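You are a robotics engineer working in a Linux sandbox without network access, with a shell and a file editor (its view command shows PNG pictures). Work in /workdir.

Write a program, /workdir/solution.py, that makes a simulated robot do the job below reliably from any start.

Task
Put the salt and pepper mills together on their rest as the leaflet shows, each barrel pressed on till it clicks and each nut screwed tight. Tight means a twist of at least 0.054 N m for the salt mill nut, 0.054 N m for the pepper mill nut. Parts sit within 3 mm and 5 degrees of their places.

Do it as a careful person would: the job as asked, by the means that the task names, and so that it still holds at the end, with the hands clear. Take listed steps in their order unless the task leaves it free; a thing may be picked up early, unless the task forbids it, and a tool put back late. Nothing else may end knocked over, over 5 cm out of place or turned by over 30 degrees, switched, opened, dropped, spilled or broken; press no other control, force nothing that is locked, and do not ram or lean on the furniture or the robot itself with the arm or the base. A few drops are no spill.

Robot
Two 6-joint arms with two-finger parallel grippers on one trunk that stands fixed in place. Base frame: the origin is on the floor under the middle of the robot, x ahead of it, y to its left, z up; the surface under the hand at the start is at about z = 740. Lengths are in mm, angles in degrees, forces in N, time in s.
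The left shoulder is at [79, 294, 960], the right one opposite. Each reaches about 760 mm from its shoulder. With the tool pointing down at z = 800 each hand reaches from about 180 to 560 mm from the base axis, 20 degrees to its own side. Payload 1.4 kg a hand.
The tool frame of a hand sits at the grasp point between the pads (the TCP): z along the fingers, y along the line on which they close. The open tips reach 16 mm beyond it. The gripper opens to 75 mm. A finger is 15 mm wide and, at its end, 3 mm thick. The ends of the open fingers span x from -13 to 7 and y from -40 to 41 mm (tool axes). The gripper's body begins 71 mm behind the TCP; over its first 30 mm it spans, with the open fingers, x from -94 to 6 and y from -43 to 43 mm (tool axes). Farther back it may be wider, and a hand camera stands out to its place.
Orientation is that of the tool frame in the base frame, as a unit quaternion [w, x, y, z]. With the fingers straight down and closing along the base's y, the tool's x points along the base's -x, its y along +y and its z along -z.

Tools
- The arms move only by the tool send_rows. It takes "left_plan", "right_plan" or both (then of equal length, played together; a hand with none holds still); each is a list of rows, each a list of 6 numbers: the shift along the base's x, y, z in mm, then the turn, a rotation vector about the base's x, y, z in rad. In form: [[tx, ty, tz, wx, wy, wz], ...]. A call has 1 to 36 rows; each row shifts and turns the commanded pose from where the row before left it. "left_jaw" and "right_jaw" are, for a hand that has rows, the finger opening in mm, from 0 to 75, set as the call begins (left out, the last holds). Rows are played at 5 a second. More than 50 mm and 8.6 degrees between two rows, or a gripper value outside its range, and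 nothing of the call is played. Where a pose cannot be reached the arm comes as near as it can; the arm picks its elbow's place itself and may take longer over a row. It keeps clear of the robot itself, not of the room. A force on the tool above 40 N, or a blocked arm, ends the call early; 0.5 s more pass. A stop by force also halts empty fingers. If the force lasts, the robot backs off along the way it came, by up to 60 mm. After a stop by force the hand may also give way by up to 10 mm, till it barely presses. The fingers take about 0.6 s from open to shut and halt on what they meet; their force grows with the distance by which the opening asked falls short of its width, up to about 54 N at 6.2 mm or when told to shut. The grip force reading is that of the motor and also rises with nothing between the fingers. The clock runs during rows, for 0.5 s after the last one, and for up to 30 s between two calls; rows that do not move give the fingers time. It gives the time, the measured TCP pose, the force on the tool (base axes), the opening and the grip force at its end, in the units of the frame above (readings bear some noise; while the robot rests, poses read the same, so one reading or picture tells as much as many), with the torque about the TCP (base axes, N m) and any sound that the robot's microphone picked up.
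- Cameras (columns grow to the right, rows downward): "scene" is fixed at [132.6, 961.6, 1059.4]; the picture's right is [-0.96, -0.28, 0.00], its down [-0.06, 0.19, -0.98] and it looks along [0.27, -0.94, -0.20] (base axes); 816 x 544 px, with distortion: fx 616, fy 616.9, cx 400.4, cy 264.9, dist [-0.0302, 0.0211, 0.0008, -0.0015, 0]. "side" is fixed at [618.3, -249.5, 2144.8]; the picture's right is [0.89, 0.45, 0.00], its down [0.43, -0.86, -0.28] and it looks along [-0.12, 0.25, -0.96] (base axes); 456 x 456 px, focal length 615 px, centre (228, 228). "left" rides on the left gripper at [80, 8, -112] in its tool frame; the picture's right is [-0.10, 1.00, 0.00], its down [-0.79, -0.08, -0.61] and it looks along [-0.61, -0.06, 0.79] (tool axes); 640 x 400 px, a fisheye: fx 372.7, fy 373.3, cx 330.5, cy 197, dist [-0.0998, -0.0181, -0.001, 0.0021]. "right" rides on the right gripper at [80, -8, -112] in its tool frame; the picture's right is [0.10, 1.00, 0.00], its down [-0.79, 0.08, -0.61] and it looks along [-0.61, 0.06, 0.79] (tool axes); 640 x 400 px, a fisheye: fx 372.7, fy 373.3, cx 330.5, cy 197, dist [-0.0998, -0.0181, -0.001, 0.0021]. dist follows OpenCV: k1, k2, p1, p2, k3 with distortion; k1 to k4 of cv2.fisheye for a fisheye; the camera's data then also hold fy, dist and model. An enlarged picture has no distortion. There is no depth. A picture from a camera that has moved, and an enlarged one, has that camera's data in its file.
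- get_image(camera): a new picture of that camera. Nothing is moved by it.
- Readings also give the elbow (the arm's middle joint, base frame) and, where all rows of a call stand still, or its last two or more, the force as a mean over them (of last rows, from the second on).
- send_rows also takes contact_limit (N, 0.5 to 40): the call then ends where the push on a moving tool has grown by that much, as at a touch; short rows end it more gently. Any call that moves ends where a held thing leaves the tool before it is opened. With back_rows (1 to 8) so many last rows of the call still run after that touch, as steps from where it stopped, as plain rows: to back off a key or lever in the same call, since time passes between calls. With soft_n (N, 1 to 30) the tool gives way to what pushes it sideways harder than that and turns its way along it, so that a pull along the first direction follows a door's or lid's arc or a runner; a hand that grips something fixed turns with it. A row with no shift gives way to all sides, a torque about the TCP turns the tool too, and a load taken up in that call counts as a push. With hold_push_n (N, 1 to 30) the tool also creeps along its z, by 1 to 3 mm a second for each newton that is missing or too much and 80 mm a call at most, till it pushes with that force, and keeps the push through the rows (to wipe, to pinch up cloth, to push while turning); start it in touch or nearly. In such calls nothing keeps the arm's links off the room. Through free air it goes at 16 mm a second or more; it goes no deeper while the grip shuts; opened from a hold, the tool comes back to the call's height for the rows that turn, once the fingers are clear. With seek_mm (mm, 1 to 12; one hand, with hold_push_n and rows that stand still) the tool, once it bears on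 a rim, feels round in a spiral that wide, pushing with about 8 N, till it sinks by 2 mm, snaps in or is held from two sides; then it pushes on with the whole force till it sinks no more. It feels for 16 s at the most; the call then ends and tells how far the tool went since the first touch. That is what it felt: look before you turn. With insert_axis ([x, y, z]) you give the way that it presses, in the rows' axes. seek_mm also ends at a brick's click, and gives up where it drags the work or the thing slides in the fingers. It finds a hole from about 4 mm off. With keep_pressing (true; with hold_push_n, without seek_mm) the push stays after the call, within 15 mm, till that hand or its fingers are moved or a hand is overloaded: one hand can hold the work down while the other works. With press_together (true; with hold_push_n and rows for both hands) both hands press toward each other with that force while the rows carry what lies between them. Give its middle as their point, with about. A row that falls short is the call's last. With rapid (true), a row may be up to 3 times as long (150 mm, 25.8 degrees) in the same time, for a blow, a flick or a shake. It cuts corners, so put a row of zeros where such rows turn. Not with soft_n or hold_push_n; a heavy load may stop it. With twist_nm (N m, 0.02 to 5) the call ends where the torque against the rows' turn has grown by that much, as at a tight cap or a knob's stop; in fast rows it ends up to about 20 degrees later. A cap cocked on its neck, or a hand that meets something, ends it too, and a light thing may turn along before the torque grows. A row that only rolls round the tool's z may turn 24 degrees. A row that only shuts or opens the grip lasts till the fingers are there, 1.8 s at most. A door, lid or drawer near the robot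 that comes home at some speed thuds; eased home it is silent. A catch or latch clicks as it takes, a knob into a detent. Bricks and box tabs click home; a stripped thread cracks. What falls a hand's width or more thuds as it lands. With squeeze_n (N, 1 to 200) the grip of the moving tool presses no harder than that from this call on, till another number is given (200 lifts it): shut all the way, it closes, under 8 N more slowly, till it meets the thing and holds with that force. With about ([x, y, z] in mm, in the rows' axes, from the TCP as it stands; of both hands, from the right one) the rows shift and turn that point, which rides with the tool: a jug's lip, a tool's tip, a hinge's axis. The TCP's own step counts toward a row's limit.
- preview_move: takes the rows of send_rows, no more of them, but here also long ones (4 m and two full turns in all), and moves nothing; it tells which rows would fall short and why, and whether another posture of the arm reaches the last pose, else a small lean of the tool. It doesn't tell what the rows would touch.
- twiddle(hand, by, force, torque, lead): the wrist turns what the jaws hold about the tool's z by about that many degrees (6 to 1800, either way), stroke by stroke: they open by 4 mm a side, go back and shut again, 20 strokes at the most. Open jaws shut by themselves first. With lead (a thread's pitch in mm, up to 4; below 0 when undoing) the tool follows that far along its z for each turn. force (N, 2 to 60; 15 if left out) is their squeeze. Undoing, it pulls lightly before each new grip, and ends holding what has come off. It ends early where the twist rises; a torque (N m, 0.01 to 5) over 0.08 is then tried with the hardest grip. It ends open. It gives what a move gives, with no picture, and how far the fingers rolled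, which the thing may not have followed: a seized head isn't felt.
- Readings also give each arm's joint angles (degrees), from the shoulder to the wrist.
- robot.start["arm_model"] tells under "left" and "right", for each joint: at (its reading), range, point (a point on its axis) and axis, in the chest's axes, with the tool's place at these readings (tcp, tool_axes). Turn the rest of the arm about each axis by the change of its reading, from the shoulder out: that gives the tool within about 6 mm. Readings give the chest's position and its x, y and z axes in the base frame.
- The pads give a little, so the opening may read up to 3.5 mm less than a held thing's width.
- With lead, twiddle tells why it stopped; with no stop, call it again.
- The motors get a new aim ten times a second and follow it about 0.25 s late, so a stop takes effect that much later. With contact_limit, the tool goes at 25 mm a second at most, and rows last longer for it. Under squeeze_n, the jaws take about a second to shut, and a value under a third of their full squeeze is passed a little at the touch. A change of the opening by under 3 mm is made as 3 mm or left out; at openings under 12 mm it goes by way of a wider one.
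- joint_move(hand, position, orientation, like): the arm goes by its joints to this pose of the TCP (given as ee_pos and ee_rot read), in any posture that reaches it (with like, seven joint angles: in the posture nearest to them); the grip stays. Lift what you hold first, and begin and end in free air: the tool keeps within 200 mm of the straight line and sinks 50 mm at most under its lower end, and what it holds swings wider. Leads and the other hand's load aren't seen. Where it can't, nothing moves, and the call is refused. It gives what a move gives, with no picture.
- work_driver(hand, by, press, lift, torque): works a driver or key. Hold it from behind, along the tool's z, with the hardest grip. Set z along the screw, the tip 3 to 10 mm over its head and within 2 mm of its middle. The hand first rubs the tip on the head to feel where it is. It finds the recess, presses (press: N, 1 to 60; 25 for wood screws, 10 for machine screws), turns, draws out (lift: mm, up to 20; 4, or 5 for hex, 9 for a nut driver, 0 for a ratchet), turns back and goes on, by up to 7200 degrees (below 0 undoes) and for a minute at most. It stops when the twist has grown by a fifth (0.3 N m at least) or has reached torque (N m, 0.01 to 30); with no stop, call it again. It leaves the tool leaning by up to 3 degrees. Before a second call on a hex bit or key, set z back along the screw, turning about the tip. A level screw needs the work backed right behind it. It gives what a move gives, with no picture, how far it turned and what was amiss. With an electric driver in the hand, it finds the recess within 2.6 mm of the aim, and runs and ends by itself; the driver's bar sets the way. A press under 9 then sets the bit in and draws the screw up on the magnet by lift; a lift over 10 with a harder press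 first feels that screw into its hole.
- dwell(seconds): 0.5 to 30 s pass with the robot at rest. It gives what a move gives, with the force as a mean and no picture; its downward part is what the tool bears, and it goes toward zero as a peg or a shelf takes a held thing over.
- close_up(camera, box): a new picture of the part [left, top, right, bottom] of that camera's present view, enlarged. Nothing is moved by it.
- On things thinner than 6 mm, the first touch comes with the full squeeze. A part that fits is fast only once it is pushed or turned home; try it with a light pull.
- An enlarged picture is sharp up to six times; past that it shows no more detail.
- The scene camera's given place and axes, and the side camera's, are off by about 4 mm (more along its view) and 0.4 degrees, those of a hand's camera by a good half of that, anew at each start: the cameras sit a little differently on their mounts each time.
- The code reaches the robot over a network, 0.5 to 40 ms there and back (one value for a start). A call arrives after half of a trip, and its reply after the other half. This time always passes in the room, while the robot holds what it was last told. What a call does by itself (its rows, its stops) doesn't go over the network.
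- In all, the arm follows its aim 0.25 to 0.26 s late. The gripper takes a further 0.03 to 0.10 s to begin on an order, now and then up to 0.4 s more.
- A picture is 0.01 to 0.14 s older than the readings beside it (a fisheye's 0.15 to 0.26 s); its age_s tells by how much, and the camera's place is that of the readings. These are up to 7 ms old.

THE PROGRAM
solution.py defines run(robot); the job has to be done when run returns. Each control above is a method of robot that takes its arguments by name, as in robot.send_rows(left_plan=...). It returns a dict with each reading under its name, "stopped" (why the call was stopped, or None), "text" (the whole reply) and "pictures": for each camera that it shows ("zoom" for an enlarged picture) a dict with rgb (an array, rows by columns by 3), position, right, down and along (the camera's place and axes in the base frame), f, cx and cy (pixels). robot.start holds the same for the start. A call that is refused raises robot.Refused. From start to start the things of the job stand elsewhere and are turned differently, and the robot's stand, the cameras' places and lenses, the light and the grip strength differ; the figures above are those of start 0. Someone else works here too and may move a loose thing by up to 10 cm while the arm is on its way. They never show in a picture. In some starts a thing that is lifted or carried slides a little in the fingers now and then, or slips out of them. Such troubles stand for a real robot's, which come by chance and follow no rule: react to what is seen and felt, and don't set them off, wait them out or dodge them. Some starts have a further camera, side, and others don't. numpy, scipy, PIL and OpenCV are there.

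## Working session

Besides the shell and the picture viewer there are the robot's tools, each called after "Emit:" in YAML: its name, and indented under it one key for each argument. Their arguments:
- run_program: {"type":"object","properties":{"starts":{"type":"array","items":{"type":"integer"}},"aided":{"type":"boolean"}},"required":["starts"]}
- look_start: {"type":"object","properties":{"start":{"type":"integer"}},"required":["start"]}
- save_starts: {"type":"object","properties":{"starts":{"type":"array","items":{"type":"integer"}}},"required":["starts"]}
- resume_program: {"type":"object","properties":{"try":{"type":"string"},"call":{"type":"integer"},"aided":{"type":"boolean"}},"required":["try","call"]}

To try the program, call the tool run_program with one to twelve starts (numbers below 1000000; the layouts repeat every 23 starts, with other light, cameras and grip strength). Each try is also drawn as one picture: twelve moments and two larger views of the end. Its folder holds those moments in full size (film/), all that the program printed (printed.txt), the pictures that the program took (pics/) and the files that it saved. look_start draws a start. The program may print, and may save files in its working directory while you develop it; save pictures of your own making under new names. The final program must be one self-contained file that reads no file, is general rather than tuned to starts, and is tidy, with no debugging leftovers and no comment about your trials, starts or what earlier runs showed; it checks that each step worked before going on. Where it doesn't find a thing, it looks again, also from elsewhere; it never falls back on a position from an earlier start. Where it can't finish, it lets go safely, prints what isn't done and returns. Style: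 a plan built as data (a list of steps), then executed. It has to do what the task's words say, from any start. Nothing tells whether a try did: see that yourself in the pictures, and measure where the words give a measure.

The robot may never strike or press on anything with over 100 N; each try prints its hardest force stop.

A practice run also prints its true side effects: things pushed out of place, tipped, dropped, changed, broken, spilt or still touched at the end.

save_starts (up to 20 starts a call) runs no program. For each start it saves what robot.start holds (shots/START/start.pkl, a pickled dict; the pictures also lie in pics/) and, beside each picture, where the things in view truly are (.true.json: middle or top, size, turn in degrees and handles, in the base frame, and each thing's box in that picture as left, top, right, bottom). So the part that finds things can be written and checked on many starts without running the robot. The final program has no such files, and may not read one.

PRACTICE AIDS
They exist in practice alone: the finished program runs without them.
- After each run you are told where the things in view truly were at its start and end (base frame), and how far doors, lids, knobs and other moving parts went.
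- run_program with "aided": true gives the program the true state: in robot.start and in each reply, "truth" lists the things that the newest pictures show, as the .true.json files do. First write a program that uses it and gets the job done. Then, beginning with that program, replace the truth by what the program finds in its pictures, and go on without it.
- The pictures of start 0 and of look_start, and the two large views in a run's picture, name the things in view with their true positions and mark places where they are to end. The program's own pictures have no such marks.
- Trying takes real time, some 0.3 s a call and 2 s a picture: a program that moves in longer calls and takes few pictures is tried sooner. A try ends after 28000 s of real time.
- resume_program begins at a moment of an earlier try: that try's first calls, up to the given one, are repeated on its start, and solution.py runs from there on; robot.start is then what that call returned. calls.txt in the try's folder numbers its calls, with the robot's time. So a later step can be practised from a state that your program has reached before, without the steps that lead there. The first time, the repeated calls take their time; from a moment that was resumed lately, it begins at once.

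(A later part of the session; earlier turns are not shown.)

```bash
cd /workdir; cat m/h_job.py | sed -n 300,570p
```

```text
        return [self.rest, *mill.parts.values()]

    @staticmethod
    def approach(kind):
        """The height above its seat at which the part is brought over the mill."""
        handling = PARTS[kind]
        return LOOK_ABOVE + (handling.entries[0][0] if kind in ('foot', 'shaft') else SHAFT_TIP - handling.seat)

    def goal(self, mill, kind):
        handling, T = PARTS[kind], self.seat_pose(mill, kind)
        onward = np.zeros(len(TURNS))
        motions = shift(z=np.array([0.5, 1]) * (self.approach(kind) + 10 - handling.slides))
        if kind in ('ring', 'head'):
            onward[np.abs(wrap(BEARINGS[0], SHAPES[kind].key_period)) > 0.01] = np.inf
        if kind == 'foot':
            out = min((T[:3, 3] - shoulder(side) for side in SIDES), key=np.linalg.norm)
            onward = (wrap(BEARINGS[0] - np.arctan2(out[1], out[0]), np.pi) / (40 * DEG)) ** 2
        if kind == 'nut':
            motions = [motions[-1], *swung(T[:3, 3], -FIRST_STROKE * np.array([1 / 3, 2 / 3, 1]))]
        return Place(shift(z=handling.slides) @ T, motions, self.standing(mill), onward)

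    def on_axis(self, mill, part, guide, turn, height):
        """The upright pose of the part at a height above its seat, on the axis of the guide."""
        seat = self.seat_pose(mill, part.kind)
        axis = self.rest.pose @ mill.recess if guide == 'rest' else mill.parts[guide].pose
        place = axis[:3, 3] + axis[:3, 2] * (seat[2, 3] + height - axis[2, 3]) / axis[2, 2]
        if part.kind in ('ring', 'head'):
            turn += wrap(heading(seat) - part.key - turn, part.shape.key_period)
        return shift(*place) @ spin(2, turn)

    def line_up(self, arm, mill, guide, turn, height):
        """Brings the held part over the guide, by pictures that show both."""
        part = arm.held
        for _ in range(3):
            around = carry(part.pose, box_corners((-28, -28, -42), (28, 28, min(55, part.shape.height))))
            seen, _ = self.scene.look(arm, part, self.rest if guide == 'rest' else mill.parts[guide], frame=around)
            if seen is False:
                self.see(arm, part)
            T = self.on_axis(mill, part, guide, turn, height) @ inverse(part.local)
            note('line_up', arm, T, part)
            miss = step_between(T @ part.local, part.pose)
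            if np.linalg.norm(miss[:2]) < 2.5 and np.linalg.norm(miss[3:]) < 3 * DEG:
                return
            arm.glide(T, 4)
            arm.rebase()

    def insert(self, arm, mill, turn):
        part = arm.held
        entries, slides = PARTS[part.kind].entries, PARTS[part.kind].slides
        top = self.approach(part.kind)
        self.travel(arm, self.on_axis(mill, part, entries[0][1], turn, top + 6) @ inverse(part.local))
        if part.kind == 'foot':
            self.see(arm, self.rest)
        if part.kind in ('ring', 'barrel'):
            self.line_up(arm, mill, 'shaft', turn, top)
            arm.glide(self.on_axis(mill, part, 'foot', turn, entries[0][0] + 14) @ inverse(part.local), contact_limit=9)
            arm.rebase()
        arm.clicked = False
        for (entry, guide), (next_entry, next_guide) in itertools.pairwise([*entries, (None, None)]):
            self.line_up(arm, mill, guide, turn, min(top, max(self.height(part, lambda _: self.seat_pose(mill, part.kind)), entry + 9)))

            def pose_at(height):
                return self.on_axis(mill, part, guide, turn, height)

            bottom = next_entry + 11 if next_guide else slides - 2.5 if part.kind == 'sleeve' else -1
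            while self.lower(arm, pose_at, entry, bottom) and self.height(part, pose_at) > slides:
                twist = {'ring': 6 * DEG, 'head': 16 * DEG}.get(part.kind, 0)
                if not self.wiggle(arm, pose_at, 3, twist):
                    raise Trouble(f'the {part.kind} is held up {self.height(part, pose_at):.0f} mm above its seat')
        note('met', arm, self.height(part, pose_at))
        if part.kind == 'nut':
            self.swing(arm, part.pose[:3, 3], arm.hand.pose, FIRST_STROKE, 3)
        mill.latched |= part.kind == 'barrel' and arm.clicked
        height = self.height(part, pose_at) if part.kind in ('barrel', 'nut') else 0.0
        self.let_go(arm)
        self.seat(mill, part, max(height, 0))
        arm.glide(shift(z=22) @ arm.hand.pose)
        self.see(arm, part)
        note('seated', self, mill, part)

    def seat(self, mill, part, height=0.0):
        """From now on the part is taken to be in the mill, at this height above its seat."""
        base = mill.parts.get('foot', self.rest)
        local = mill.recess if base is self.rest else shift(z=PARTS[part.kind].seat + height)
        local = local @ spin(2, heading(inverse(base.pose @ local) @ part.pose))
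        play = 0.6 if base is self.rest else 0.3
        part.reset(base, local, spread(play, play, 0.5 + bool(height), 0.4, 0.4, 0))
        part.doubt = spread(play + 0.3, play + 0.3, 4, 2, 2, 0)
        mill.parts[part.kind] = part

    def unseat(self, part):
        for mill in self.mills.values():
            if mill.parts.get(part.kind) is part:
                del mill.parts[part.kind]

    def above_seat(self, mill, kind):
        """How far the part was last seen above its seat; infinite if it is not on the mill's axis."""
        if kind not in mill.parts:
            return np.inf
        T = inverse(self.seat_pose(mill, kind)) @ mill.parts[kind].pose
        return T[2, 3] if np.hypot(*T[:2, 3]) < 4.5 and tilt(T) < 4.5 * DEG else np.inf

    def fit_part(self, mill, kind):
        """Does one leg of a part's way; True once it is in the mill."""
        mill = self.mills[mill]
        allowed = PARTS[kind].slides if kind in ('barrel', 'nut') else 2.4
        if self.above_seat(mill, kind) < allowed:
            return True
        part, goal = self.choose_part(mill, kind), self.goal(mill, kind)
        arm = next((arm for arm in self.arms if arm.held is part), None)
        if arm is None:
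            origin = Place(part.keyed_pose, [shift(z=HOVER)], [part.parent] if part.parent else [], None)
            if kind in mill.parts:
                origin = goal._replace(pose=part.keyed_pose)
            arm, grasp = self.planner.plan(part, origin, goal)
            if not self.take(arm, part, grasp):
                return False
        self.lift(arm)
        if not self.sees(arm, part):
            self.put_aside(arm)
            return False
        place, T = self.planner.choose_place(arm, goal)
        if place is goal:
            self.insert(arm, mill, heading(T))
        else:
            self.set_down(arm, T)
        return self.above_seat(mill, kind) < allowed

    def press_barrel(self, mill):
        """Presses on the barrel's rim with both fingertips, harder and harder, till it clicks."""
        mill = self.mills[mill]
        if mill.latched:
            return True
        barrel = mill.parts['barrel']
        rim = barrel.shape.height * UP[None]
        arm, T = self.planner.presser(carry(barrel.pose, rim)[0], RIM_OPENING, self.standing(mill))
        on_barrel = inverse(barrel.pose) @ T
        self.travel(arm, shift(z=60) @ T, RIM_OPENING)
        self.see(arm, barrel)
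        arm.glide(shift(z=10) @ barrel.pose @ on_barrel)
        arm.rebase()
        self.see(arm, barrel)
        T = barrel.pose @ on_barrel
        arm.glide(shift(z=4) @ T, 4)
        arm.settle(shift(z=4) @ T, FINGERTIP)
        arm.glide(T, 4)
        arm.clicked = False
        for force in (5, 10, 15, 20, 25, 30, 35):
            arm.move([arm.joints(T, down(force))], 6)
            note('press', force, arm.miss(T, FINGERTIP), arm.wrench)
            if arm.clicked:
                break
        mill.latched = arm.clicked
        arm.move([arm.joints(T)], 20, still=0)
        arm.glide(shift(z=25) @ T)
        self.seat(mill, barrel)
        self.see(arm, barrel)
        note('seated', self, mill, barrel)
        arm.glide(shift(z=60) @ T)
        return mill.latched

    def swing(self, arm, centre, T, angle, push=0.0, step=7.5 * DEG, **options):
        """Swings the hand from the pose T clockwise round the upright line through the centre, pushing down."""
        count = int(abs(angle) / step) + 1
        angles = np.linspace(0, -angle, count + 1)
        arm.play([arm.joints(P, down(push)) for P in swung(centre, np.r_[angles, -angle]) @ T], **options)
        note('swing', angle / DEG, arm.miss(swung(centre, -angle) @ T), tw(step_between(swung(centre, -angle) @ T, arm.hand.pose))[3:], arm.wrench)

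    def reach_round(self, arm, head, T):
        """Puts the open fingers round the head from the side."""
        on_head = shift(*-head.pose[:3, 3]) @ T
        self.travel(arm, T @ shift(z=-BACK_OFF), 75)
        for back in (22, 0):
            self.see(arm, head)
            T = shift(*head.pose[:3, 3]) @ on_head @ shift(z=-back)
            arm.glide(T, 6)
            arm.rebase()
        arm.settle(T, tolerance=0.8)

    def tighten_nut(self, mill):
        mill = self.mills[mill]
        head, nut = mill.parts['head'], mill.parts['nut']
        self.park_both()
        holder, hold, arm, T, angle = self.planner.two_hands(head, nut, self.standing(mill))
        on_nut = shift(*-nut.pose[:3, 3]) @ T
        self.reach_round(holder, head, hold)
        holder.station, holder.stationed = holder.hand.pose, True
        self.travel(arm, shift(z=25) @ T, 40)
        self.see(arm, nut)
        arm.glide(shift(*nut.pose[:3, 3]) @ on_nut, 6)
        experiment(self, mill, holder, arm, on_nut, angle)
        arm.glide(shift(z=25) @ arm.hand.pose)
        self.park(arm)
        holder.hold(4, jaw=75)
        holder.glide(holder.hand.pose @ shift(z=-BACK_OFF))
        return True

    # -- troubles

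    def recover(self, afresh):
        """Takes the load off the hands, sees what they still hold, and finds again what was lost.

        afresh asks that what is held be put aside, so that it is taken anew.
        """
        for arm in self.arms:
            if not arm.stationed or not arm.jaw:
                arm.relax()
                arm.hold(2)
                if arm.held and not arm.has(arm.held):
                    self.lose(arm.held)
                    arm.held = None
                if arm.held:
                    self.lift(arm)
                elif not arm.jaw:
                    self.let_go(arm)
        for arm in self.arms:
            if arm.held and (afresh or self.scene.lost):
                self.put_aside(arm)
        while self.scene.lost:
            self.seek(self.scene.lost[0])

    def attempt(self, step):
        """Works at a step till it is done; if it cannot be done, gives the reason."""
        reason, troubles, troubled = 'it did not come out right', 0, False
        self.planner.shunned = []
        for _ in range(ATTEMPTS):
            try:
                if troubled:
                    self.recover(afresh=troubles % 3 == 0)
                troubled = False
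                if step.action(self, *step.arguments):
                    return None
            except Hopeless as end:
                return str(end)
            except Trouble as trouble:
                note('TROUBLE', trouble)
                self.planner.shun_latest()
                reason, troubles, troubled = str(trouble), troubles + 1, True
        return reason

    def clear_hands(self):
        for arm in self.arms:
            if arm.held:
                self.put_aside(arm)
        self.park_both()
        return True


FIRST_STROKE = 90 * DEG
Step = namedtuple('Step', 'words action arguments')
MILLS = ('salt', 'pepper')
FINISHES = {'barrel': ('press home', Job.press_barrel), 'nut': ('tighten', Job.tighten_nut)}
PLAN = [Step('find the rest', Job.find_rest, ()), Step('calibrate the arms', Job.calibrate, ()), Step('find the parts', Job.find_parts, ())]
for kind, mill in itertools.product(PARTS, MILLS):
    PLAN.append(Step(f"fit the {mill} mill's {kind}", Job.fit_part, (mill, kind)))
    if kind in FINISHES:
        PLAN.append(Step(f"{FINISHES[kind][0]} the {mill} mill's {kind}", FINISHES[kind][1], (mill,)))
PLAN.append(Step('take the hands away', Job.clear_hands, ()))


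def run(robot):
    job = Job(robot)
    for number, step in enumerate(PLAN):
        reason = job.attempt(step)
        if reason:
            job.attempt(PLAN[-1])
            print(f'Stopped because {reason}. Not done:', '; '.join(step.words for step in PLAN[number:-1]))
            return
    print('Both mills are put together.')
```

```bash
cd /workdir; cat m/g_planner.py
```

```text
from f_scene import *


# ---------------------------------------------------------------- choosing grasps, places and paths

# Grasps by the lean of the hand and its bearing. The last leans hold the part with the very tips, to reach farther.
USUAL_LEANS, FAR_LEANS = np.r_[-150:151:6, 45:64:6], np.r_[45:61:1.5]
PITCHES, BEARINGS = np.meshgrid(np.r_[USUAL_LEANS, FAR_LEANS] * DEG, np.arange(36) * 10 * DEG, indexing='ij')
SHALLOW = np.repeat([0, 3.5], [len(USUAL_LEANS), len(FAR_LEANS)])[:, None]
GRASPS = tool_turn(BEARINGS, PITCHES) @ shift(*-GRIP_POINT) @ shift(z=-SHALLOW)
TURNS = spin(2, BEARINGS[0])
BODY_HULLS = [PALM_HULL, Hull(box_corners((-75, -30, -190), (-13, 30, -101))), Hull(box_corners((-20, -14, -136), (72, 14, -114)))]
CAMERA_CORNERS = box_corners((-13, -13, -23), (13, 13, 2))
LINK_BALLS = ((2, (-60, 0, 130), 32), (2, (-60, 0, 190), 30), (3, (0, 0, 0), 38), (3, (-55, 0, 74), 40), (3, (0, 0, 74), 38))
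SHELF_FRONT, SHELF_TOP = 172, 900
BARE = 0.035
DETOUR = 7.0

FINGERTIP = np.array([0.0, 0, 15])
SIDE_GRIP, BACK_OFF = 12, 55

# A place for a part: its pose, the motions that the hand also makes there, the things that the fingers
# may come close to, and what the rest of the way costs for each of the TURNS of the part.
Place = namedtuple('Place', 'pose motions beside onward')


def grasps(kind):
    """The poses of a hand that holds the part, in the part's axes."""
    return shift(z=np.where(np.abs(PITCHES) < 91 * DEG, *PARTS[kind].grips)) @ GRASPS


def short_of(value, wanted, scale):
    return (np.maximum(wanted - value, 0) / scale) ** 2


def cheapest(turned_costs, place):
    return (turned_costs + place.onward[:, None, None, None]).min(0)


def skins(things):
    return np.concatenate([np.empty((0, 3))] + [carry(thing.pose, thing.shape.skin) for thing in things])


def link_balls(arm, q):
    frames = links(arm.side, q)
    return [(carry(arm.hand.stand() @ frames[k], np.array([centre], float)), radius) for k, centre, radius in LINK_BALLS]


def hand_corners(arm, opening):
    """The corners of the fingers, and those of the rest of the hand."""
    finger = np.concatenate([hull.corners for hull in FINGER_HULLS]) + [0, opening / 2, 0]
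    body = [hull.corners for hull in BODY_HULLS] + [carry(arm.camera.local, CAMERA_CORNERS)]
    return np.r_[finger, finger * [1, -1, 1]], np.concatenate(body)


def wires(hulls, step):
    """Points on the lines between the corners of each hull, one for each cell of this size."""
    lines = [polyline(ends, step / 3).points for corners in hulls for ends in itertools.combinations(corners, 2)]
    points = np.concatenate([*hulls, *lines])
    return points[np.unique(np.round(points / step), axis=0, return_index=True)[1]]


FINGER_WIRES = wires([hull.corners * [1, sign, 1] + [0, 30 * sign, 0] for hull in FINGER_HULLS for sign in (1, -1)], 14)
BODY_WIRES = wires([hull.corners for hull in BODY_HULLS], 20)
BALL = unit(np.delete(grid(*[[-1, 0, 1]] * 3), 13, axis=0))


def gaps(arm, T, q, opening, points, off_fingers=True):
    """For each pose, the least distance from the arm to the points; off_fingers marks those that count for the fingers."""
    local = carry(inverse(T), points)
    near = ((local - [-10, 0, -85]) ** 2).sum(-1) < 150 ** 2
    X = local[near]
    beside = np.c_[X[:, 0], np.abs(X[:, 1]) - opening / 2, X[:, 2]]
    to_fingers = np.where(np.broadcast_to(off_fingers, near.shape)[near], np.minimum(*(hull.distance(beside) for hull in FINGER_HULLS)), 99)
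    to_body = [hull.distance(X) for hull in BODY_HULLS + [Hull(carry(arm.camera.local, CAMERA_CORNERS))]]
    gap = np.full(near.shape, 50.0)
    gap[near] = np.min([to_fingers] + to_body, axis=0)
    gap, high = gap.min(1, initial=50), points[points[:, 2] > TABLE + 45]
    for centres, radius in link_balls(arm, q):
        gap = np.minimum(gap, cdist(centres[:, 0], high).min(1, initial=999) - radius)
    return gap


class Planner:
    def __init__(self, scene, arms):
        self.scene, self.arms = scene, arms
        self.floor, self.span = 920.0, (-450.0, 450.0)
        self.strangers = np.empty((0, 3))
        self.latest, self.shunned = [], []

    def shun_latest(self):
        """Makes postures like that of the latest route's end dearer, since they led to trouble."""
        self.shunned += self.latest

    def take_stock(self):
        """Opens the space over the table once all parts are found, and notes what else stands there."""
        known, busy = skins(self.scene.things), self.scene.busy
        busy[cdist(TABLE_CELLS[:, :2], known[:, :2]).min(1) < 28] = 0
        cells = TABLE_CELLS[np.isfinite(busy) & (busy > BARE) & (TABLE_CELLS[:, :2] % 20 == 0).all(1)]
        self.strangers = np.concatenate([cells + height * UP for height in (20, 60)])
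        self.floor, self.span = TABLE, (min(-450, known[:, 1].min() - 70), max(450, known[:, 1].max() + 70))

    def obstacles(self, arm, now=False):
        """The things, and points on the other arm: where it is now, or else where it will be."""
        other = next(other for other in self.arms if other is not arm)
        T = other.hand.pose if now or other.held else other.station
        points = [carry(T, np.r_[FINGER_WIRES, BODY_WIRES, carry(other.camera.local, CAMERA_CORNERS)])]
        points += [centre + radius * BALL for centre, radius in link_balls(other, other.hand.readings_for(T)[0])]
        return [thing for thing in self.scene.things if thing is not arm.held], np.concatenate(points)

    def clearance(self, arm, T, q, opening, beside=(), absent=(), now=False):
        """For each pose, the least distance to any thing, the table or the limits of the free space."""
        things, other_arm = self.obstacles(arm, now)
        far = np.r_[skins(thing for thing in things if thing not in [*beside, *absent]), other_arm]
        points = np.r_[far, skins(thing for thing in things if thing in beside and thing not in absent)]
        gap = gaps(arm, T, q, opening, points, np.arange(len(points)) < len(far))
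        fingers, body = (carry(T, corners) for corners in hand_corners(arm, opening))
        x, y, z = np.moveaxis(np.concatenate([fingers + 7 * UP, body], 1), -1, 0)
        limits = [z - self.floor, np.maximum(x - SHELF_FRONT, z - SHELF_TOP), y - self.span[0], self.span[1] - y]
        return np.minimum(gap, np.min(limits, axis=(0, 2)))

    def strain(self, arm, T, opening, beside=(), absent=(), sight=None):
        """A cost for each pose of the hand, infinite where it cannot go; sight is a point that it should see."""
        q, room = arm.hand.readings_for(T)
        cost = np.full(len(T), np.inf)
        able = np.flatnonzero((room > 2 * DEG) & (carry(T, np.concatenate(hand_corners(arm, opening)))[..., 2].min(1) > self.floor - 5))
        if not len(able):
            return cost
        gap = self.clearance(arm, T[able], q[able], opening, beside, absent)
        able, gap = able[gap > 1.5], gap[gap > 1.5]
        T, q = T[able], q[able]
        cost[able] = short_of(room[able], 12 * DEG, 5 * DEG) + short_of(gap, 16, 4.5) + (q[:, 5] / 2.2) ** 2 + (q[:, 4] - np.pi / 2) ** 2
        cost[able] += 2 * (gaps(arm, T, q, opening, self.strangers, False) < 8)
        for posture in (posture for other, posture in self.shunned if other is arm):
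            cost[able] += 4 * np.exp(-((q - posture) ** 2).sum(1) / (28 * DEG) ** 2)
        if sight is not None:
            points = skins(thing for thing in self.obstacles(arm)[0] if thing not in [*beside, *absent])
            eyes = (T @ arm.camera.local)[:, :3, 3]
            for part in (0.2, 0.4, 0.55, 0.7, 0.82):
                cost[able] += 1.4 * (cdist(eyes + part * (sight - eyes), points).min(1, initial=99) < 15)
        return cost

    def strain_at(self, arm, part, place, T):
        """The cost of each pose of a hand that takes the part from the place or brings it there."""
        opening = min(75, PARTS[part.kind].width + 14)
        cost = self.strain(arm, T, opening, [part, *place.beside], [part], carry(place.pose, part.shape.centre[None])[0])
        for motion in place.motions:
            able = np.isfinite(cost)
            cost[able] = np.maximum(cost[able], self.strain(arm, motion @ T[able], opening, [part, *place.beside], [part]))
        return cost + ((np.arccos(np.clip(-T[:, 2, 2], -1, 1)) - 20 * DEG) / (35 * DEG)) ** 2

    def grasp_costs(self, part, place):
        """The cost of each grasp by each arm, with the part at the place."""
        T = (place.pose @ grasps(part.kind)).reshape(-1, 4, 4)
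        costs = np.full((2, len(T)), np.inf)
        sound = np.isfinite(self.grasp_faults(part)).ravel()
        costs[:, sound] = [self.strain_at(arm, part, place, T[sound]) for arm in self.arms]
        return costs.reshape(2, *PITCHES.shape)

    @staticmethod
    def grasp_faults(part):
        """The cost of each grasp as such: the part has to stay off the palm and in sight, and its lugs off the pads."""
        held = inverse(grasps(part.kind)[:, 0])
        gap = np.min([hull.distance(carry(held, part.shape.skin)).min(1) for hull in BODY_HULLS], axis=0)
        bottom = held[:, :3, 3] - camera_mount('left')[:3, 3]
        cost = np.where(gap > 5, short_of(np.arctan2(-bottom[:, 0], bottom[:, 2]), 14 * DEG, 4 * DEG), np.inf)[:, None] + 2 * SHALLOW + 0 * BEARINGS
        if part.kind == 'ring':
            aside = np.abs(wrap(BEARINGS, np.pi))
            cost = cost + np.where(aside < 45 * DEG, (aside / (35 * DEG)) ** 2, 2 * DETOUR)
        return cost

    def free_places(self, part):
        """Places on the bare table where the part can be set down on its way."""
        others = skins(thing for thing in self.scene.things if thing is not part)
        taken = np.r_[others, TABLE_CELLS[self.scene.busy > BARE]]
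        room = cKDTree(taken[:, :2]).query(TABLE_CELLS[:, :2])[0]
        upright, places = part.kind != 'shaft', []
        lying_down = part.kind in ('shaft', 'barrel') or tilt(part.pose) > 100 * DEG
        for resting in part.shape.restings[:upright] + [T for T in part.shape.restings if lying_down and abs(T[2, 2]) < 0.1]:
            wide = np.hypot(*carry(resting, part.shape.skin)[:, :2].T).max()
            for wish in ((330, 0), (450, 0), (560, 0), (330, 200), (330, -200), (470, 230), (470, -230)):
                merit = np.where(room > wide + 14, 1.5 * np.minimum(room, 80) - np.linalg.norm(TABLE_CELLS[:, :2] - wish, axis=1), -np.inf)
                for bearing in np.array([-45, 0, 45] if tilt(resting) > 0.1 else [0]) * DEG:
                    if np.isfinite(merit.max()):
                        T = shift(*TABLE_CELLS[merit.argmax()]) @ spin(2, bearing) @ resting
                        places.append(Place(T, [shift(z=HOVER)], [], None))
        return places

    def turned_costs(self, part, place):
        """The cost of each grasp by each arm, for each of the TURNS of the part at the place."""
        costs = self.grasp_costs(part, place).astype(np.float32)
        return np.stack([np.roll(costs, -k, axis=-1) for k in range(len(TURNS))])

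    def detours(self, part, goal):
        """The stops where the part may be taken anew, and for each grasp what the way on from it then costs."""
        faults, stops = self.grasp_faults(part), self.free_places(part)
        onward, tables = cheapest(self.turned_costs(part, goal), goal), [self.turned_costs(part, stop) for stop in stops]
        for _ in range(3):
            stops = [stop._replace(onward=(costs + faults + onward).min((1, 2, 3)) + DETOUR) for stop, costs in zip(stops, tables)]
            onward = np.min([onward] + [cheapest(costs, stop) for stop, costs in zip(stops, tables)], axis=0)
        return stops, onward

    def plan(self, part, origin, goal):
        """The arm and the grasp for the next leg of the part's way to the goal."""
        first = self.grasp_costs(part, origin) + self.grasp_faults(part)
        total = first + cheapest(self.turned_costs(part, goal), goal)
        if total.min() > DETOUR + 5:
            total = first + self.detours(part, goal)[1]
        if not np.isfinite(total.min()):
            raise Trouble(f'no way is found to bring the {part.kind} to its place')
        which, *grasp = np.unravel_index(total.argmin(), total.shape)
        note('plan', part, self.arms[which], grasp, first[which][tuple(grasp)], total.min())
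        return self.arms[which], grasps(part.kind)[tuple(grasp)]

    def best_turn(self, arm, place):
        """The least cost of going on by way of the place with the part as it sits in the hand, and its pose there."""
        part = arm.held
        poses = place.pose @ TURNS @ spin(2, -part.key)
        costs, able = place.onward.astype(float), np.isfinite(place.onward)
        if able.any():
            costs[able] += self.strain_at(arm, part, place, poses[able] @ inverse(part.local))
        return costs.min(), place, poses[costs.argmin()]

    def choose_place(self, arm, goal):
        """Where the held part goes next, to the goal or to a stop, and its pose there."""
        options = [self.best_turn(arm, goal)]
        if options[0][0] > DETOUR + 5:
            options += [self.best_turn(arm, stop) for stop in self.detours(arm.held, goal)[0]]
        cost, place, T = min(options, key=lambda option: option[0])
        note('place', cost, place is goal, T[:3, 3])
        if not np.isfinite(cost):
            raise Trouble(f'the {arm.held.kind} cannot be brought anywhere as it is held')
        return place, T

    def presser(self, rim, opening, beside):
        """The arm and its pose that best put both fingertips on a level rim with this centre."""
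        yaws, pitches = grid(BEARINGS[0], np.arange(0, 55, 6) * DEG).T
        T = shift(*rim) @ tool_turn(yaws, pitches) @ shift(*-FINGERTIP)
        costs = np.array([np.maximum(*(self.strain(arm, shift(z=rise) @ T, opening, beside, sight=rim) for rise in (0, 60)))
                          + ((pitches - 12 * DEG) / (25 * DEG)) ** 2 for arm in self.arms])
        if not np.isfinite(costs.min()):
            raise Trouble('no hand reaches the top of the barrel')
        which, best = np.unravel_index(costs.argmin(), costs.shape)
        return self.arms[which], T[best]

    def stroke(self, arm, nut, beside):
        """The merit, the first pose and the angle of the longest easy stroke in which the arm turns the nut clockwise."""
        place = Place(shift(*nut.pose[:3, 3]), [shift(z=25)], beside, None)
        usable = np.isfinite(self.grasp_faults(nut)[:, 0]) & (np.abs(PITCHES[:, 0] - 15 * DEG) < 40 * DEG) & (SHALLOW[:, 0] == 0)
        T = place.pose @ grasps('nut')[usable]
        costs = self.strain_at(arm, nut, place, T.reshape(-1, 4, 4)).reshape(T.shape[:2]) + self.grasp_faults(nut)[usable]
        steps = np.arange(24)
        merits = (steps[:, None, None] - 2 * np.maximum.accumulate([np.roll(costs, k, axis=-1) for k in steps]))[4:]
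        count, *grasp = np.unravel_index(merits.argmax(), merits.shape)
        return merits.max(), T[tuple(grasp)], (count + 4) * 10 * DEG

    def side_grips(self, arm, head, beside):
        """The easiest poses, with their costs, in which the arm holds the head from the side."""
        yaws, pitches = np.meshgrid(BEARINGS[0, ::2], np.arange(60, 103, 6) * DEG, indexing='ij')
        T = shift(*head.pose[:3, 3] + SIDE_GRIP * UP) @ tool_turn(yaws, pitches) @ shift(*-GRIP_POINT)
        costs = np.maximum(*(self.strain(arm, T.reshape(-1, 4, 4) @ shift(z=-back), 75, beside) for back in (0, BACK_OFF)))
        costs = costs.reshape(yaws.shape) + ((pitches - 92 * DEG) / (18 * DEG)) ** 2
        options = [(costs[k].min(), T[k, costs[k].argmin()]) for k in np.argsort(costs.min(1))[:5]]
        return [option for option in options if np.isfinite(option[0])]

    def two_hands(self, head, nut, beside):
        """The arm that holds the head, with its pose, and the arm that turns the nut, with its first pose and its stroke."""
        options = []
        for holder, turner in (self.arms, self.arms[::-1]):
            for cost, holder.station in self.side_grips(holder, head, beside):
                merit, T, angle = self.stroke(turner, nut, beside)
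                options.append((merit - 2 * cost, holder, holder.station, turner, T, angle))
            holder.station = parking(holder.side)
        merit, *choice = max(options, key=lambda option: option[0], default=[-np.inf])
        if not np.isfinite(merit):
            raise Hopeless('the hands cannot hold the head and turn the nut together')
        note('stroke', choice, merit)
        return choice

    def vantage(self, arm, point, distance, yaw, pitch, beside=()):
        """The cost and the pose of a hand whose camera sees the point from about this distance and direction."""
        options = grid(np.arange(-100, 101, 12.5) * DEG, np.arange(-18, 55, 8) * DEG, distance + np.array([0, 50, 110, 180]))
        ahead = arm.camera.local[:3, 3] + options[:, 2:] * [-np.sin(23 * DEG), 0, np.cos(23 * DEG)]
        T = shift(*point) @ tool_turn(options[:, 0], options[:, 1]) @ shift(*-ahead.T)
        cost = (((options - [yaw, pitch, distance]) / [25 * DEG, 15 * DEG, 70]) ** 2).sum(1)
        cost += self.strain(arm, T, 75, beside, sight=point)
        able = np.isfinite(cost)
        if able.any():
            cost[able] += short_of(self.clearance(arm, T[able], arm.hand.readings_for(T[able])[0], 75), 30, 8)
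        return cost.min(), T[cost.argmin()]

    @staticmethod
    def way_up(arm, T, level, back):
        """Joint angles that draw the hand back along its fingers and raise it to the level, drawing in and leaning no more than it must."""
        q, room = arm.hand.readings_for(T @ shift(z=-back))
        T, corners = (T @ shift(z=-back), [q]) if back and room > 0 else (T, [])
        inward = unit((shoulder(arm.side) - T[:3, 3]) * [1, 1, 0])
        options = grid(np.arange(-40, 241, 20.0), np.arange(0, 51, 10) * DEG)
        options = options[np.argsort(np.abs(options[:, 0]) + 150 * options[:, 1])]
        poses = shift(*(T[:3, 3] + options[:, :1] * inward).T)
        poses[:, :3, :3] = Rotation.from_rotvec(options[:, 1:] * np.cross(UP, inward)).as_matrix() @ T[:3, :3]
        for rise in np.linspace(0, level - T[2, 3], max(0, int((level - T[2, 3]) / 45) + 2))[1:] if level > T[2, 3] else []:
            q, room = arm.hand.readings_for(shift(z=rise) @ poses)
            corners.append(q[(room > 4 * DEG).argmax()])
        return corners

    def route(self, arm, goal, opening):
        """The corners of a joint path to the goal that keeps well clear of everything."""
        options, self.latest = [], [(arm, arm.hand.readings_for(goal)[0])]
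        for level, back in [(830, 0), (890, 0), *itertools.product((0, 945, 1000, 1055), (0, 30, 100))]:
            corners = [*self.way_up(arm, arm.hand.pose, level, back), *self.way_up(arm, goal, level, back)[::-1], arm.joints(goal)]
            q = np.r_[[arm.hand.q], paced(arm.side, np.array([arm.hand.q, *corners]), 14)]
            bends = np.linspace(arm.hand.bend(q[0]), arm.hand.bend(q[-1]), len(q))
            T = arm.hand.stand() @ forward(arm.side, q + bends)
            gap = self.clearance(arm, T, q, opening, now=True)
            if arm.held:
                things, other_arm = self.obstacles(arm, now=True)
                held, shape = T @ arm.held.local, arm.held.shape
                gap = np.minimum(gap, shape.distance(carry(inverse(held), np.r_[skins(things), other_arm])).min(1))
                gap = np.minimum(gap, carry(held, shape.skin)[..., 2].min(1) - TABLE)
            ends = [gap[k] + 0.3 * np.linalg.norm(T[:, :3, 3] - T[k, :3, 3], axis=1) for k in (0, -1)]
            shortfall = (np.minimum(np.minimum(*ends), 28) - gap).max()
            if gap.min() > min(3, gap[0] - 2.5, gap[-1] - 2.5):
                crossing = (gaps(arm, T, q, opening, self.strangers) < 20).mean()
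                options.append((len(q) / 25 + (max(shortfall, 0) / 5) ** 2 + 8 * crossing, corners))
        if not options:
            raise Trouble(f'no free path is found for the {arm.side} arm')
        return min(options, key=lambda option: option[0])[1]
```

```bash
cd /workdir; cat m/f_scene.py
```

```text
from e_arm import *


# ---------------------------------------------------------------- the things on the table

TEMPLATES = {kind: Template(shape) for kind, shape in SHAPES.items() if kind != 'fingers'}
TABLE_CELLS = grid(np.arange(180, 840, 10.0), np.arange(-640, 641, 10.0), [TABLE])
KEY_STEP = 0.5 * DEG
COUNTS = {'holder': 1, **{kind: 2 for kind in PARTS}}
USUAL_RESTINGS = [(kind, SHAPES[kind].restings[kind == 'barrel']) for kind in COUNTS if kind != 'shaft']
LIKELY = {'rest': 0.6, 'holder': 0.62, 'barrel': 0.5}
Sighting = namedtuple('Sighting', 'kind pose support evidence')


def lying(T, shift_mm, turn_deg):
    """The covariance, in its own axes, of a thing that rests on the table in about this pose."""
    level = inverse(T) @ shift(*T[:3, 3])
    turn_deg *= 1 if tilt(T) > 0.1 else 0.5
    return turned(level, spread(shift_mm, shift_mm, 0.2, 0.15, 0.15, turn_deg))


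class Thing(Frame):
    """A thing with its pose. Its doubt is how it may have been displaced since it was last seen."""

    def __init__(self, belief):
        super().__init__(belief, None, np.eye(4), np.zeros((6, 6)))
        self.tones = []

    def become(self, kind, parent, local, covariance, doubt):
        self.kind, self.shape, self.doubt = kind, SHAPES[kind], doubt
        self.reset(parent, local, covariance)
        self.votes = np.zeros(round((self.shape.key_period or KEY_STEP) / KEY_STEP))
        self.supports, self.key_felt = [], False

    @property
    def key(self):
        """The angle of its slots, lugs or square in its own axes."""
        return self.votes.argmax() * KEY_STEP

    def feel_key(self, direction):
        """Takes in that a flat of the thing faces in this direction."""
        x, y, _ = direction @ self.pose[:3, :3]
        self.votes = 1.0 * (np.arange(len(self.votes)) == round(np.arctan2(y, x) / KEY_STEP) % len(self.votes))
        self.key_felt = True

    @property
    def keyed_pose(self):
        return self.pose @ spin(2, self.key)

    @property
    def centre(self):
        return carry(self.pose, self.shape.centre[None])[0]

    @property
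    def corners(self):
        return carry(self.pose, self.shape.corners)

    def edges(self, T):
        return self.shape.edges(inverse(T)[:3, 3], self.key if self.votes.any() else None)


class Scene:
    """All things found so far, and the looking that finds and follows them."""

    def __init__(self):
        self.belief = Belief()
        self.things, self.lost, self.decoys, self.spare = [], [], [], Thing(self.belief)
        self.busy = np.full(len(TABLE_CELLS), np.inf)

    def of_kind(self, kind):
        return [thing for thing in self.things if thing.kind == kind]

    def add(self, kind, parent, local, covariance, doubt):
        """A thing of this kind has been found: one that was lost, or else a new one."""
        thing = next((thing for thing in self.lost if thing.kind == kind), None) or Thing(self.belief)
        if thing in self.lost:
            self.lost.remove(thing)
        thing.become(kind, parent, local, covariance, doubt)
        self.things.append(thing)
        return thing

    def lose(self, thing):
        """The thing is no longer where it was last seen."""
        thing.hang_on(None)
        self.things.remove(thing)
        self.lost.append(thing)

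    def unhidden(self, arm, view, thing):
        """A function that keeps those of a thing's edges that neither the hand nor another thing hides."""
        to_camera, mount = inverse(arm.camera.pose), arm.camera.local
        sight = unit(thing.centre - arm.camera.pose[:3, 3])
        others = [(other.shape, inverse(to_camera @ other.pose)) for other in self.things if other is not thing
                  and np.linalg.norm(np.cross(other.centre - thing.centre, sight))
                  < np.linalg.norm(other.shape.corners[-1] - other.shape.centre) + np.linalg.norm(thing.shape.corners[-1] - thing.shape.centre)]

        def keep(T, edges):
            seen = carry(T, edges.points)
            shown = view.holds(view.project(seen))
            if thing.kind != 'fingers':
                shown &= ~hand_hides(mount[:3, 3], carry(mount, seen), arm.opening, 0.7)
            for shape, back in others:
                if shown.any():
                    shown[shown] = ~shape.hides(back[:3, 3], carry(back, seen[shown]))
            return pick_edges(edges, shown)

        return keep

    def measure(self, arm, view, thing, doubt=0.0, least_shown=0.0):
        """The fit of a thing in the view, or None if too little of it shows."""
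        T, H = thing.seen_from(arm.camera)
        if not view.holds(view.project(carry(T, thing.shape.skin))).any():
            return None
        keep, whole = self.unhidden(arm, view, thing), thing.edges(T)
        points = keep(T, whole).points
        if len(points) < max(25, least_shown * len(whole.points)):
            return None
        covariance = H @ self.belief.covariance @ H.T + model_error(T, points) + doubt
        return fit(view, T, covariance, lambda T: keep(T, thing.edges(T)))

    def observe(self, arm, view, thing, least_shown=0.15, doubt=1):
        """Takes in what the view shows of a thing: True if it is there, False if not, None if it cannot tell.

        doubt scales how far from its believed pose the thing is also looked for.
        """
        found = self.measure(arm, view, thing, 0.0, least_shown)
        if found is None:
            return None
        displaced = self.measure(arm, view, thing, doubt ** 2 * thing.doubt) if doubt else None
        moved = displaced is not None and displaced.support > found.support + (0.07 if found.surprise < 20 else -0.03)
        found = displaced if moved else found
        thing.supports.append(found.support)
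        note('observe', arm, view, thing, found, moved)
        if found.support < (0.33 + 0.05 * doubt if moved else 0.28):
            return False
        if moved:
            thing.loosen(doubt ** 2 * thing.doubt)
        softened = np.linalg.inv(np.eye(6) + found.information @ model_error(found.pose, found.points))
        self.belief.update(thing.seen_from(arm.camera)[1], softened @ found.information, softened @ found.pull)
        if thing.shape.key_period and not thing.key_felt:
            self.read_key(arm, view, thing, found.pose)
        return True

    def read_key(self, arm, view, thing, T):
        """Votes on the angle of a thing's key. An edge counts as much as a turn would move it across itself."""
        keep, eye, votes = self.unhidden(arm, view, thing), inverse(T)[:3, 3], np.zeros(len(thing.votes))
        near, pixels_a_mm = T @ spin(2, np.arange(-6, 6) * KEY_STEP), view.f / T[2, 3]
        for k in range(6, len(votes), 12):
            edges = keep(T, thing.shape.key_edges(eye, k * KEY_STEP))
            if len(edges.points):
                relief, stroke = view.relief(moved_edges(near, edges))
                way = unit(view.project(carry(near @ spin(2, 0.01), edges.points)) - view.project(carry(near, edges.points)))
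                weight = np.linalg.norm(stroke, axis=-1) / pixels_a_mm * (1 - (way * unit(stroke)).sum(-1) ** 2)
                votes[k - 6:k + 6] = (relief * weight).sum(1) / (weight.sum(1) + 10)
        votes = gaussian_filter1d(votes, 1.2, mode='wrap') - gaussian_filter1d(votes, 16, mode='wrap')
        thing.votes = 0.7 * thing.votes + np.maximum(votes, 0) * min(1, pixels_a_mm / 6) ** 2
        note('key', view, thing, T, 100 * votes)

    def read_tone(self, arm, view, thing):
        """Notes how pale the thing is beside its surroundings: white and silver are high, the others low."""
        T = inverse(arm.camera.pose) @ thing.pose
        eye, (radius, bottom, top) = inverse(T)[:3, 3], thing.shape.bands[0]
        wall = join_edges([arc((0, 0, bottom + part * (top - bottom)), 0.85 * radius, 1.0, np.arctan2(eye[1], eye[0]) - 1, 2)
                           for part in (0.4, 0.6, 0.8, 0.95)])
        around = arc((*thing.centre[:2], TABLE), np.ptp(thing.shape.corners[:, 0]) + 5, 2.0)
        tones = []
        for points in (carry(T, wall.points), carry(inverse(arm.camera.pose), around.points)):
            red, green, blue = np.median(sample(view.image, view.project(points)), axis=0)
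            tones.append(np.log(green) - 6 * (red - blue) / (red + blue))
        thing.tones.append(tones[0] - tones[1])

    def look(self, arm, *things, frame=None, doubt=1):
        """Takes a close picture of the things and takes it in; tells for each whether it is there."""
        view = arm.picture(np.concatenate([thing.corners for thing in things]) if frame is None else frame)
        for rest in set(self.of_kind('rest')) - set(things):
            self.observe(arm, view, rest, doubt=min(doubt, 1))
        return [self.observe(arm, view, thing, doubt=doubt) for thing in things]

    def see_fingers(self, arm):
        """Places the camera on its hand by where it sees the open fingers."""
        self.spare.become('fingers', arm.hand, np.eye(4), spread(0.1, 0.1, 0.1, 0.05, 0.05, 0.05), 0.0)
        return self.observe(arm, arm.picture(self.spare.corners), self.spare)

    def sightings(self, arm, view, restings, near=None):
        """What the view seems to show besides the known things, best first."""
        camera, mount, found = arm.camera.pose, arm.camera.local, []
        cells = grid(*(np.arange(4.0, size, 8) for size in view.size[::-1]))[:, ::-1]
        open_view = ~hand_hides(mount[:3, 3], carry(mount, 300 * view.rays(cells)), arm.opening, 3).reshape(view.size[1] // 8, -1)
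        low, high = (TABLE_CELLS[0], TABLE_CELLS[-1]) if near is None else (near - 30, near + 30)

        def spots(step):
            places = grid(np.arange(low[0], high[0], step), np.arange(low[1], high[1], step), [TABLE + 10])
            seen = carry(inverse(camera), places)
            pixels = view.project(seen)
            shown = view.holds(pixels, 10) & (seen[:, 2] < 600)
            columns, rows = (pixels[shown] // 8).astype(int).T
            return places[shown][open_view[rows, columns], :2]

        for kind, resting in restings:
            for score, T in detect(view, camera, open_view, TEMPLATES[kind], resting, spots, 5 if near is None else 2):
                self.spare.become(kind, None, T, lying(T, 1.5, 2), 0.0)
                if score > 0.33 and not self.explained(self.spare.centre, camera[:3, 3]):
                    good = self.measure(arm, view, self.spare, 0.0, 0.65)
                    if good and good.support > 0.36:
                        length = np.sqrt(len(good.points) * getattr(self.spare.shape, 'step', 2.0))
                        found.append(Sighting(kind, camera @ good.pose, good.support, (good.support - 0.25) * length))
        return sorted(found, key=lambda sighting: -sighting.evidence)

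    def explained(self, point, eye):
        """Whether a known thing is at the point or in front of it."""
        ray = point + unit(eye - point) * np.arange(0, 200, 4.0)[:, None]
        return any(thing.shape.distance(carry(inverse(thing.pose), ray)).min() < 2 for thing in self.things + self.decoys)

    def scan(self, arm, restings, least=0.0):
        """Looks from where the arm is for things that lie in one of these ways, and adds those that fit at least so well."""
        view, kinds = arm.picture(), {kind for kind, _ in restings}
        rivals = restings + [usual for usual in USUAL_RESTINGS if usual[0] not in kinds and 'rest' not in kinds]
        for thing in sorted(self.things, key=lambda thing: -len(thing.shape.skin)):
            self.observe(arm, view, thing, 0.6)
        self.map_table(arm, view)
        tried = []
        for hint in self.sightings(arm, view, restings):
            shape = SHAPES[hint.kind]
            centre = carry(hint.pose, shape.centre[None])[0]
            if hint.support < LIKELY.get(hint.kind, 0.42) or self.explained(centre, arm.camera.pose[:3, 3]) \
                    or any(np.linalg.norm(centre - other) < 15 for other in tried):
                continue
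            tried.append(centre)
            close = arm.picture(carry(hint.pose, shape.corners))
            best = self.sightings(arm, close, rivals, centre)
            note('inspect', hint, best, close)
            if best and best[0].kind in kinds and best[0].support > max(least, LIKELY.get(best[0].kind, 0.42)):
                T = self.laid(best[0].kind, best[0].pose)
                thing = self.add(best[0].kind, None, T, lying(T, 6, 3), lying(T, 8, 6))
                self.observe(arm, close, thing)
                if thing.shape.round and not thing.tones:
                    self.read_tone(arm, close, thing)
                elif thing.kind == 'holder':
                    self.find_shafts(arm, thing)
                if least:
                    return

    @staticmethod
    def laid(kind, T):
        """The pose nearest to T in which a thing of this kind rests on the table."""
        shape = SHAPES[kind]
        resting = min(shape.restings, key=lambda R: abs(tilt(R) - tilt(T)))
        centre = carry(T, shape.centre[None])[0]
        bearing = np.arctan2(T[1, 2], T[0, 2]) if abs(resting[2, 2]) < 0.999 else heading(T @ inverse(resting))
        level = shift(centre[0], centre[1], TABLE) @ spin(2, bearing) @ resting
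        return level @ spin(2, heading(inverse(level) @ T))

    def find_shafts(self, arm, holder):
        """Looks into both sockets of the holder."""
        self.things = [thing for thing in self.things if thing.parent is not holder]
        for x in (-32, 32):
            shaft = self.add('shaft', holder, shift(x, 0, 13), spread(0.5, 0.5, 0.3, 1, 1, 0), spread(1, 1, 1, 2, 2, 0))
            view = arm.picture(shaft.corners)
            self.observe(arm, view, shaft)
            self.read_tone(arm, view, shaft)
        for shaft in sorted(self.of_kind('shaft'), key=lambda shaft: np.inf if shaft.parent is not holder else sum(shaft.supports))[:-2]:
            self.things.remove(shaft)

    def map_table(self, arm, view):
        """Keeps, for each cell of the table, the least contrast that any view showed round it."""
        seen, mount = carry(inverse(arm.camera.pose), TABLE_CELLS), arm.camera.local
        pixels = view.project(seen)
        shown = view.holds(pixels, 12) & (seen[:, 2] < 600) & ~hand_hides(mount[:3, 3], carry(mount, seen), arm.opening, 6)
        contrast = cv2.dilate(cv2.blur(view.contrast, (3, 3)), np.ones((21, 21), np.uint8))
        columns, rows = pixels[shown].astype(int).T
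        self.busy[shown] = np.minimum(self.busy[shown], contrast[rows, columns])
```

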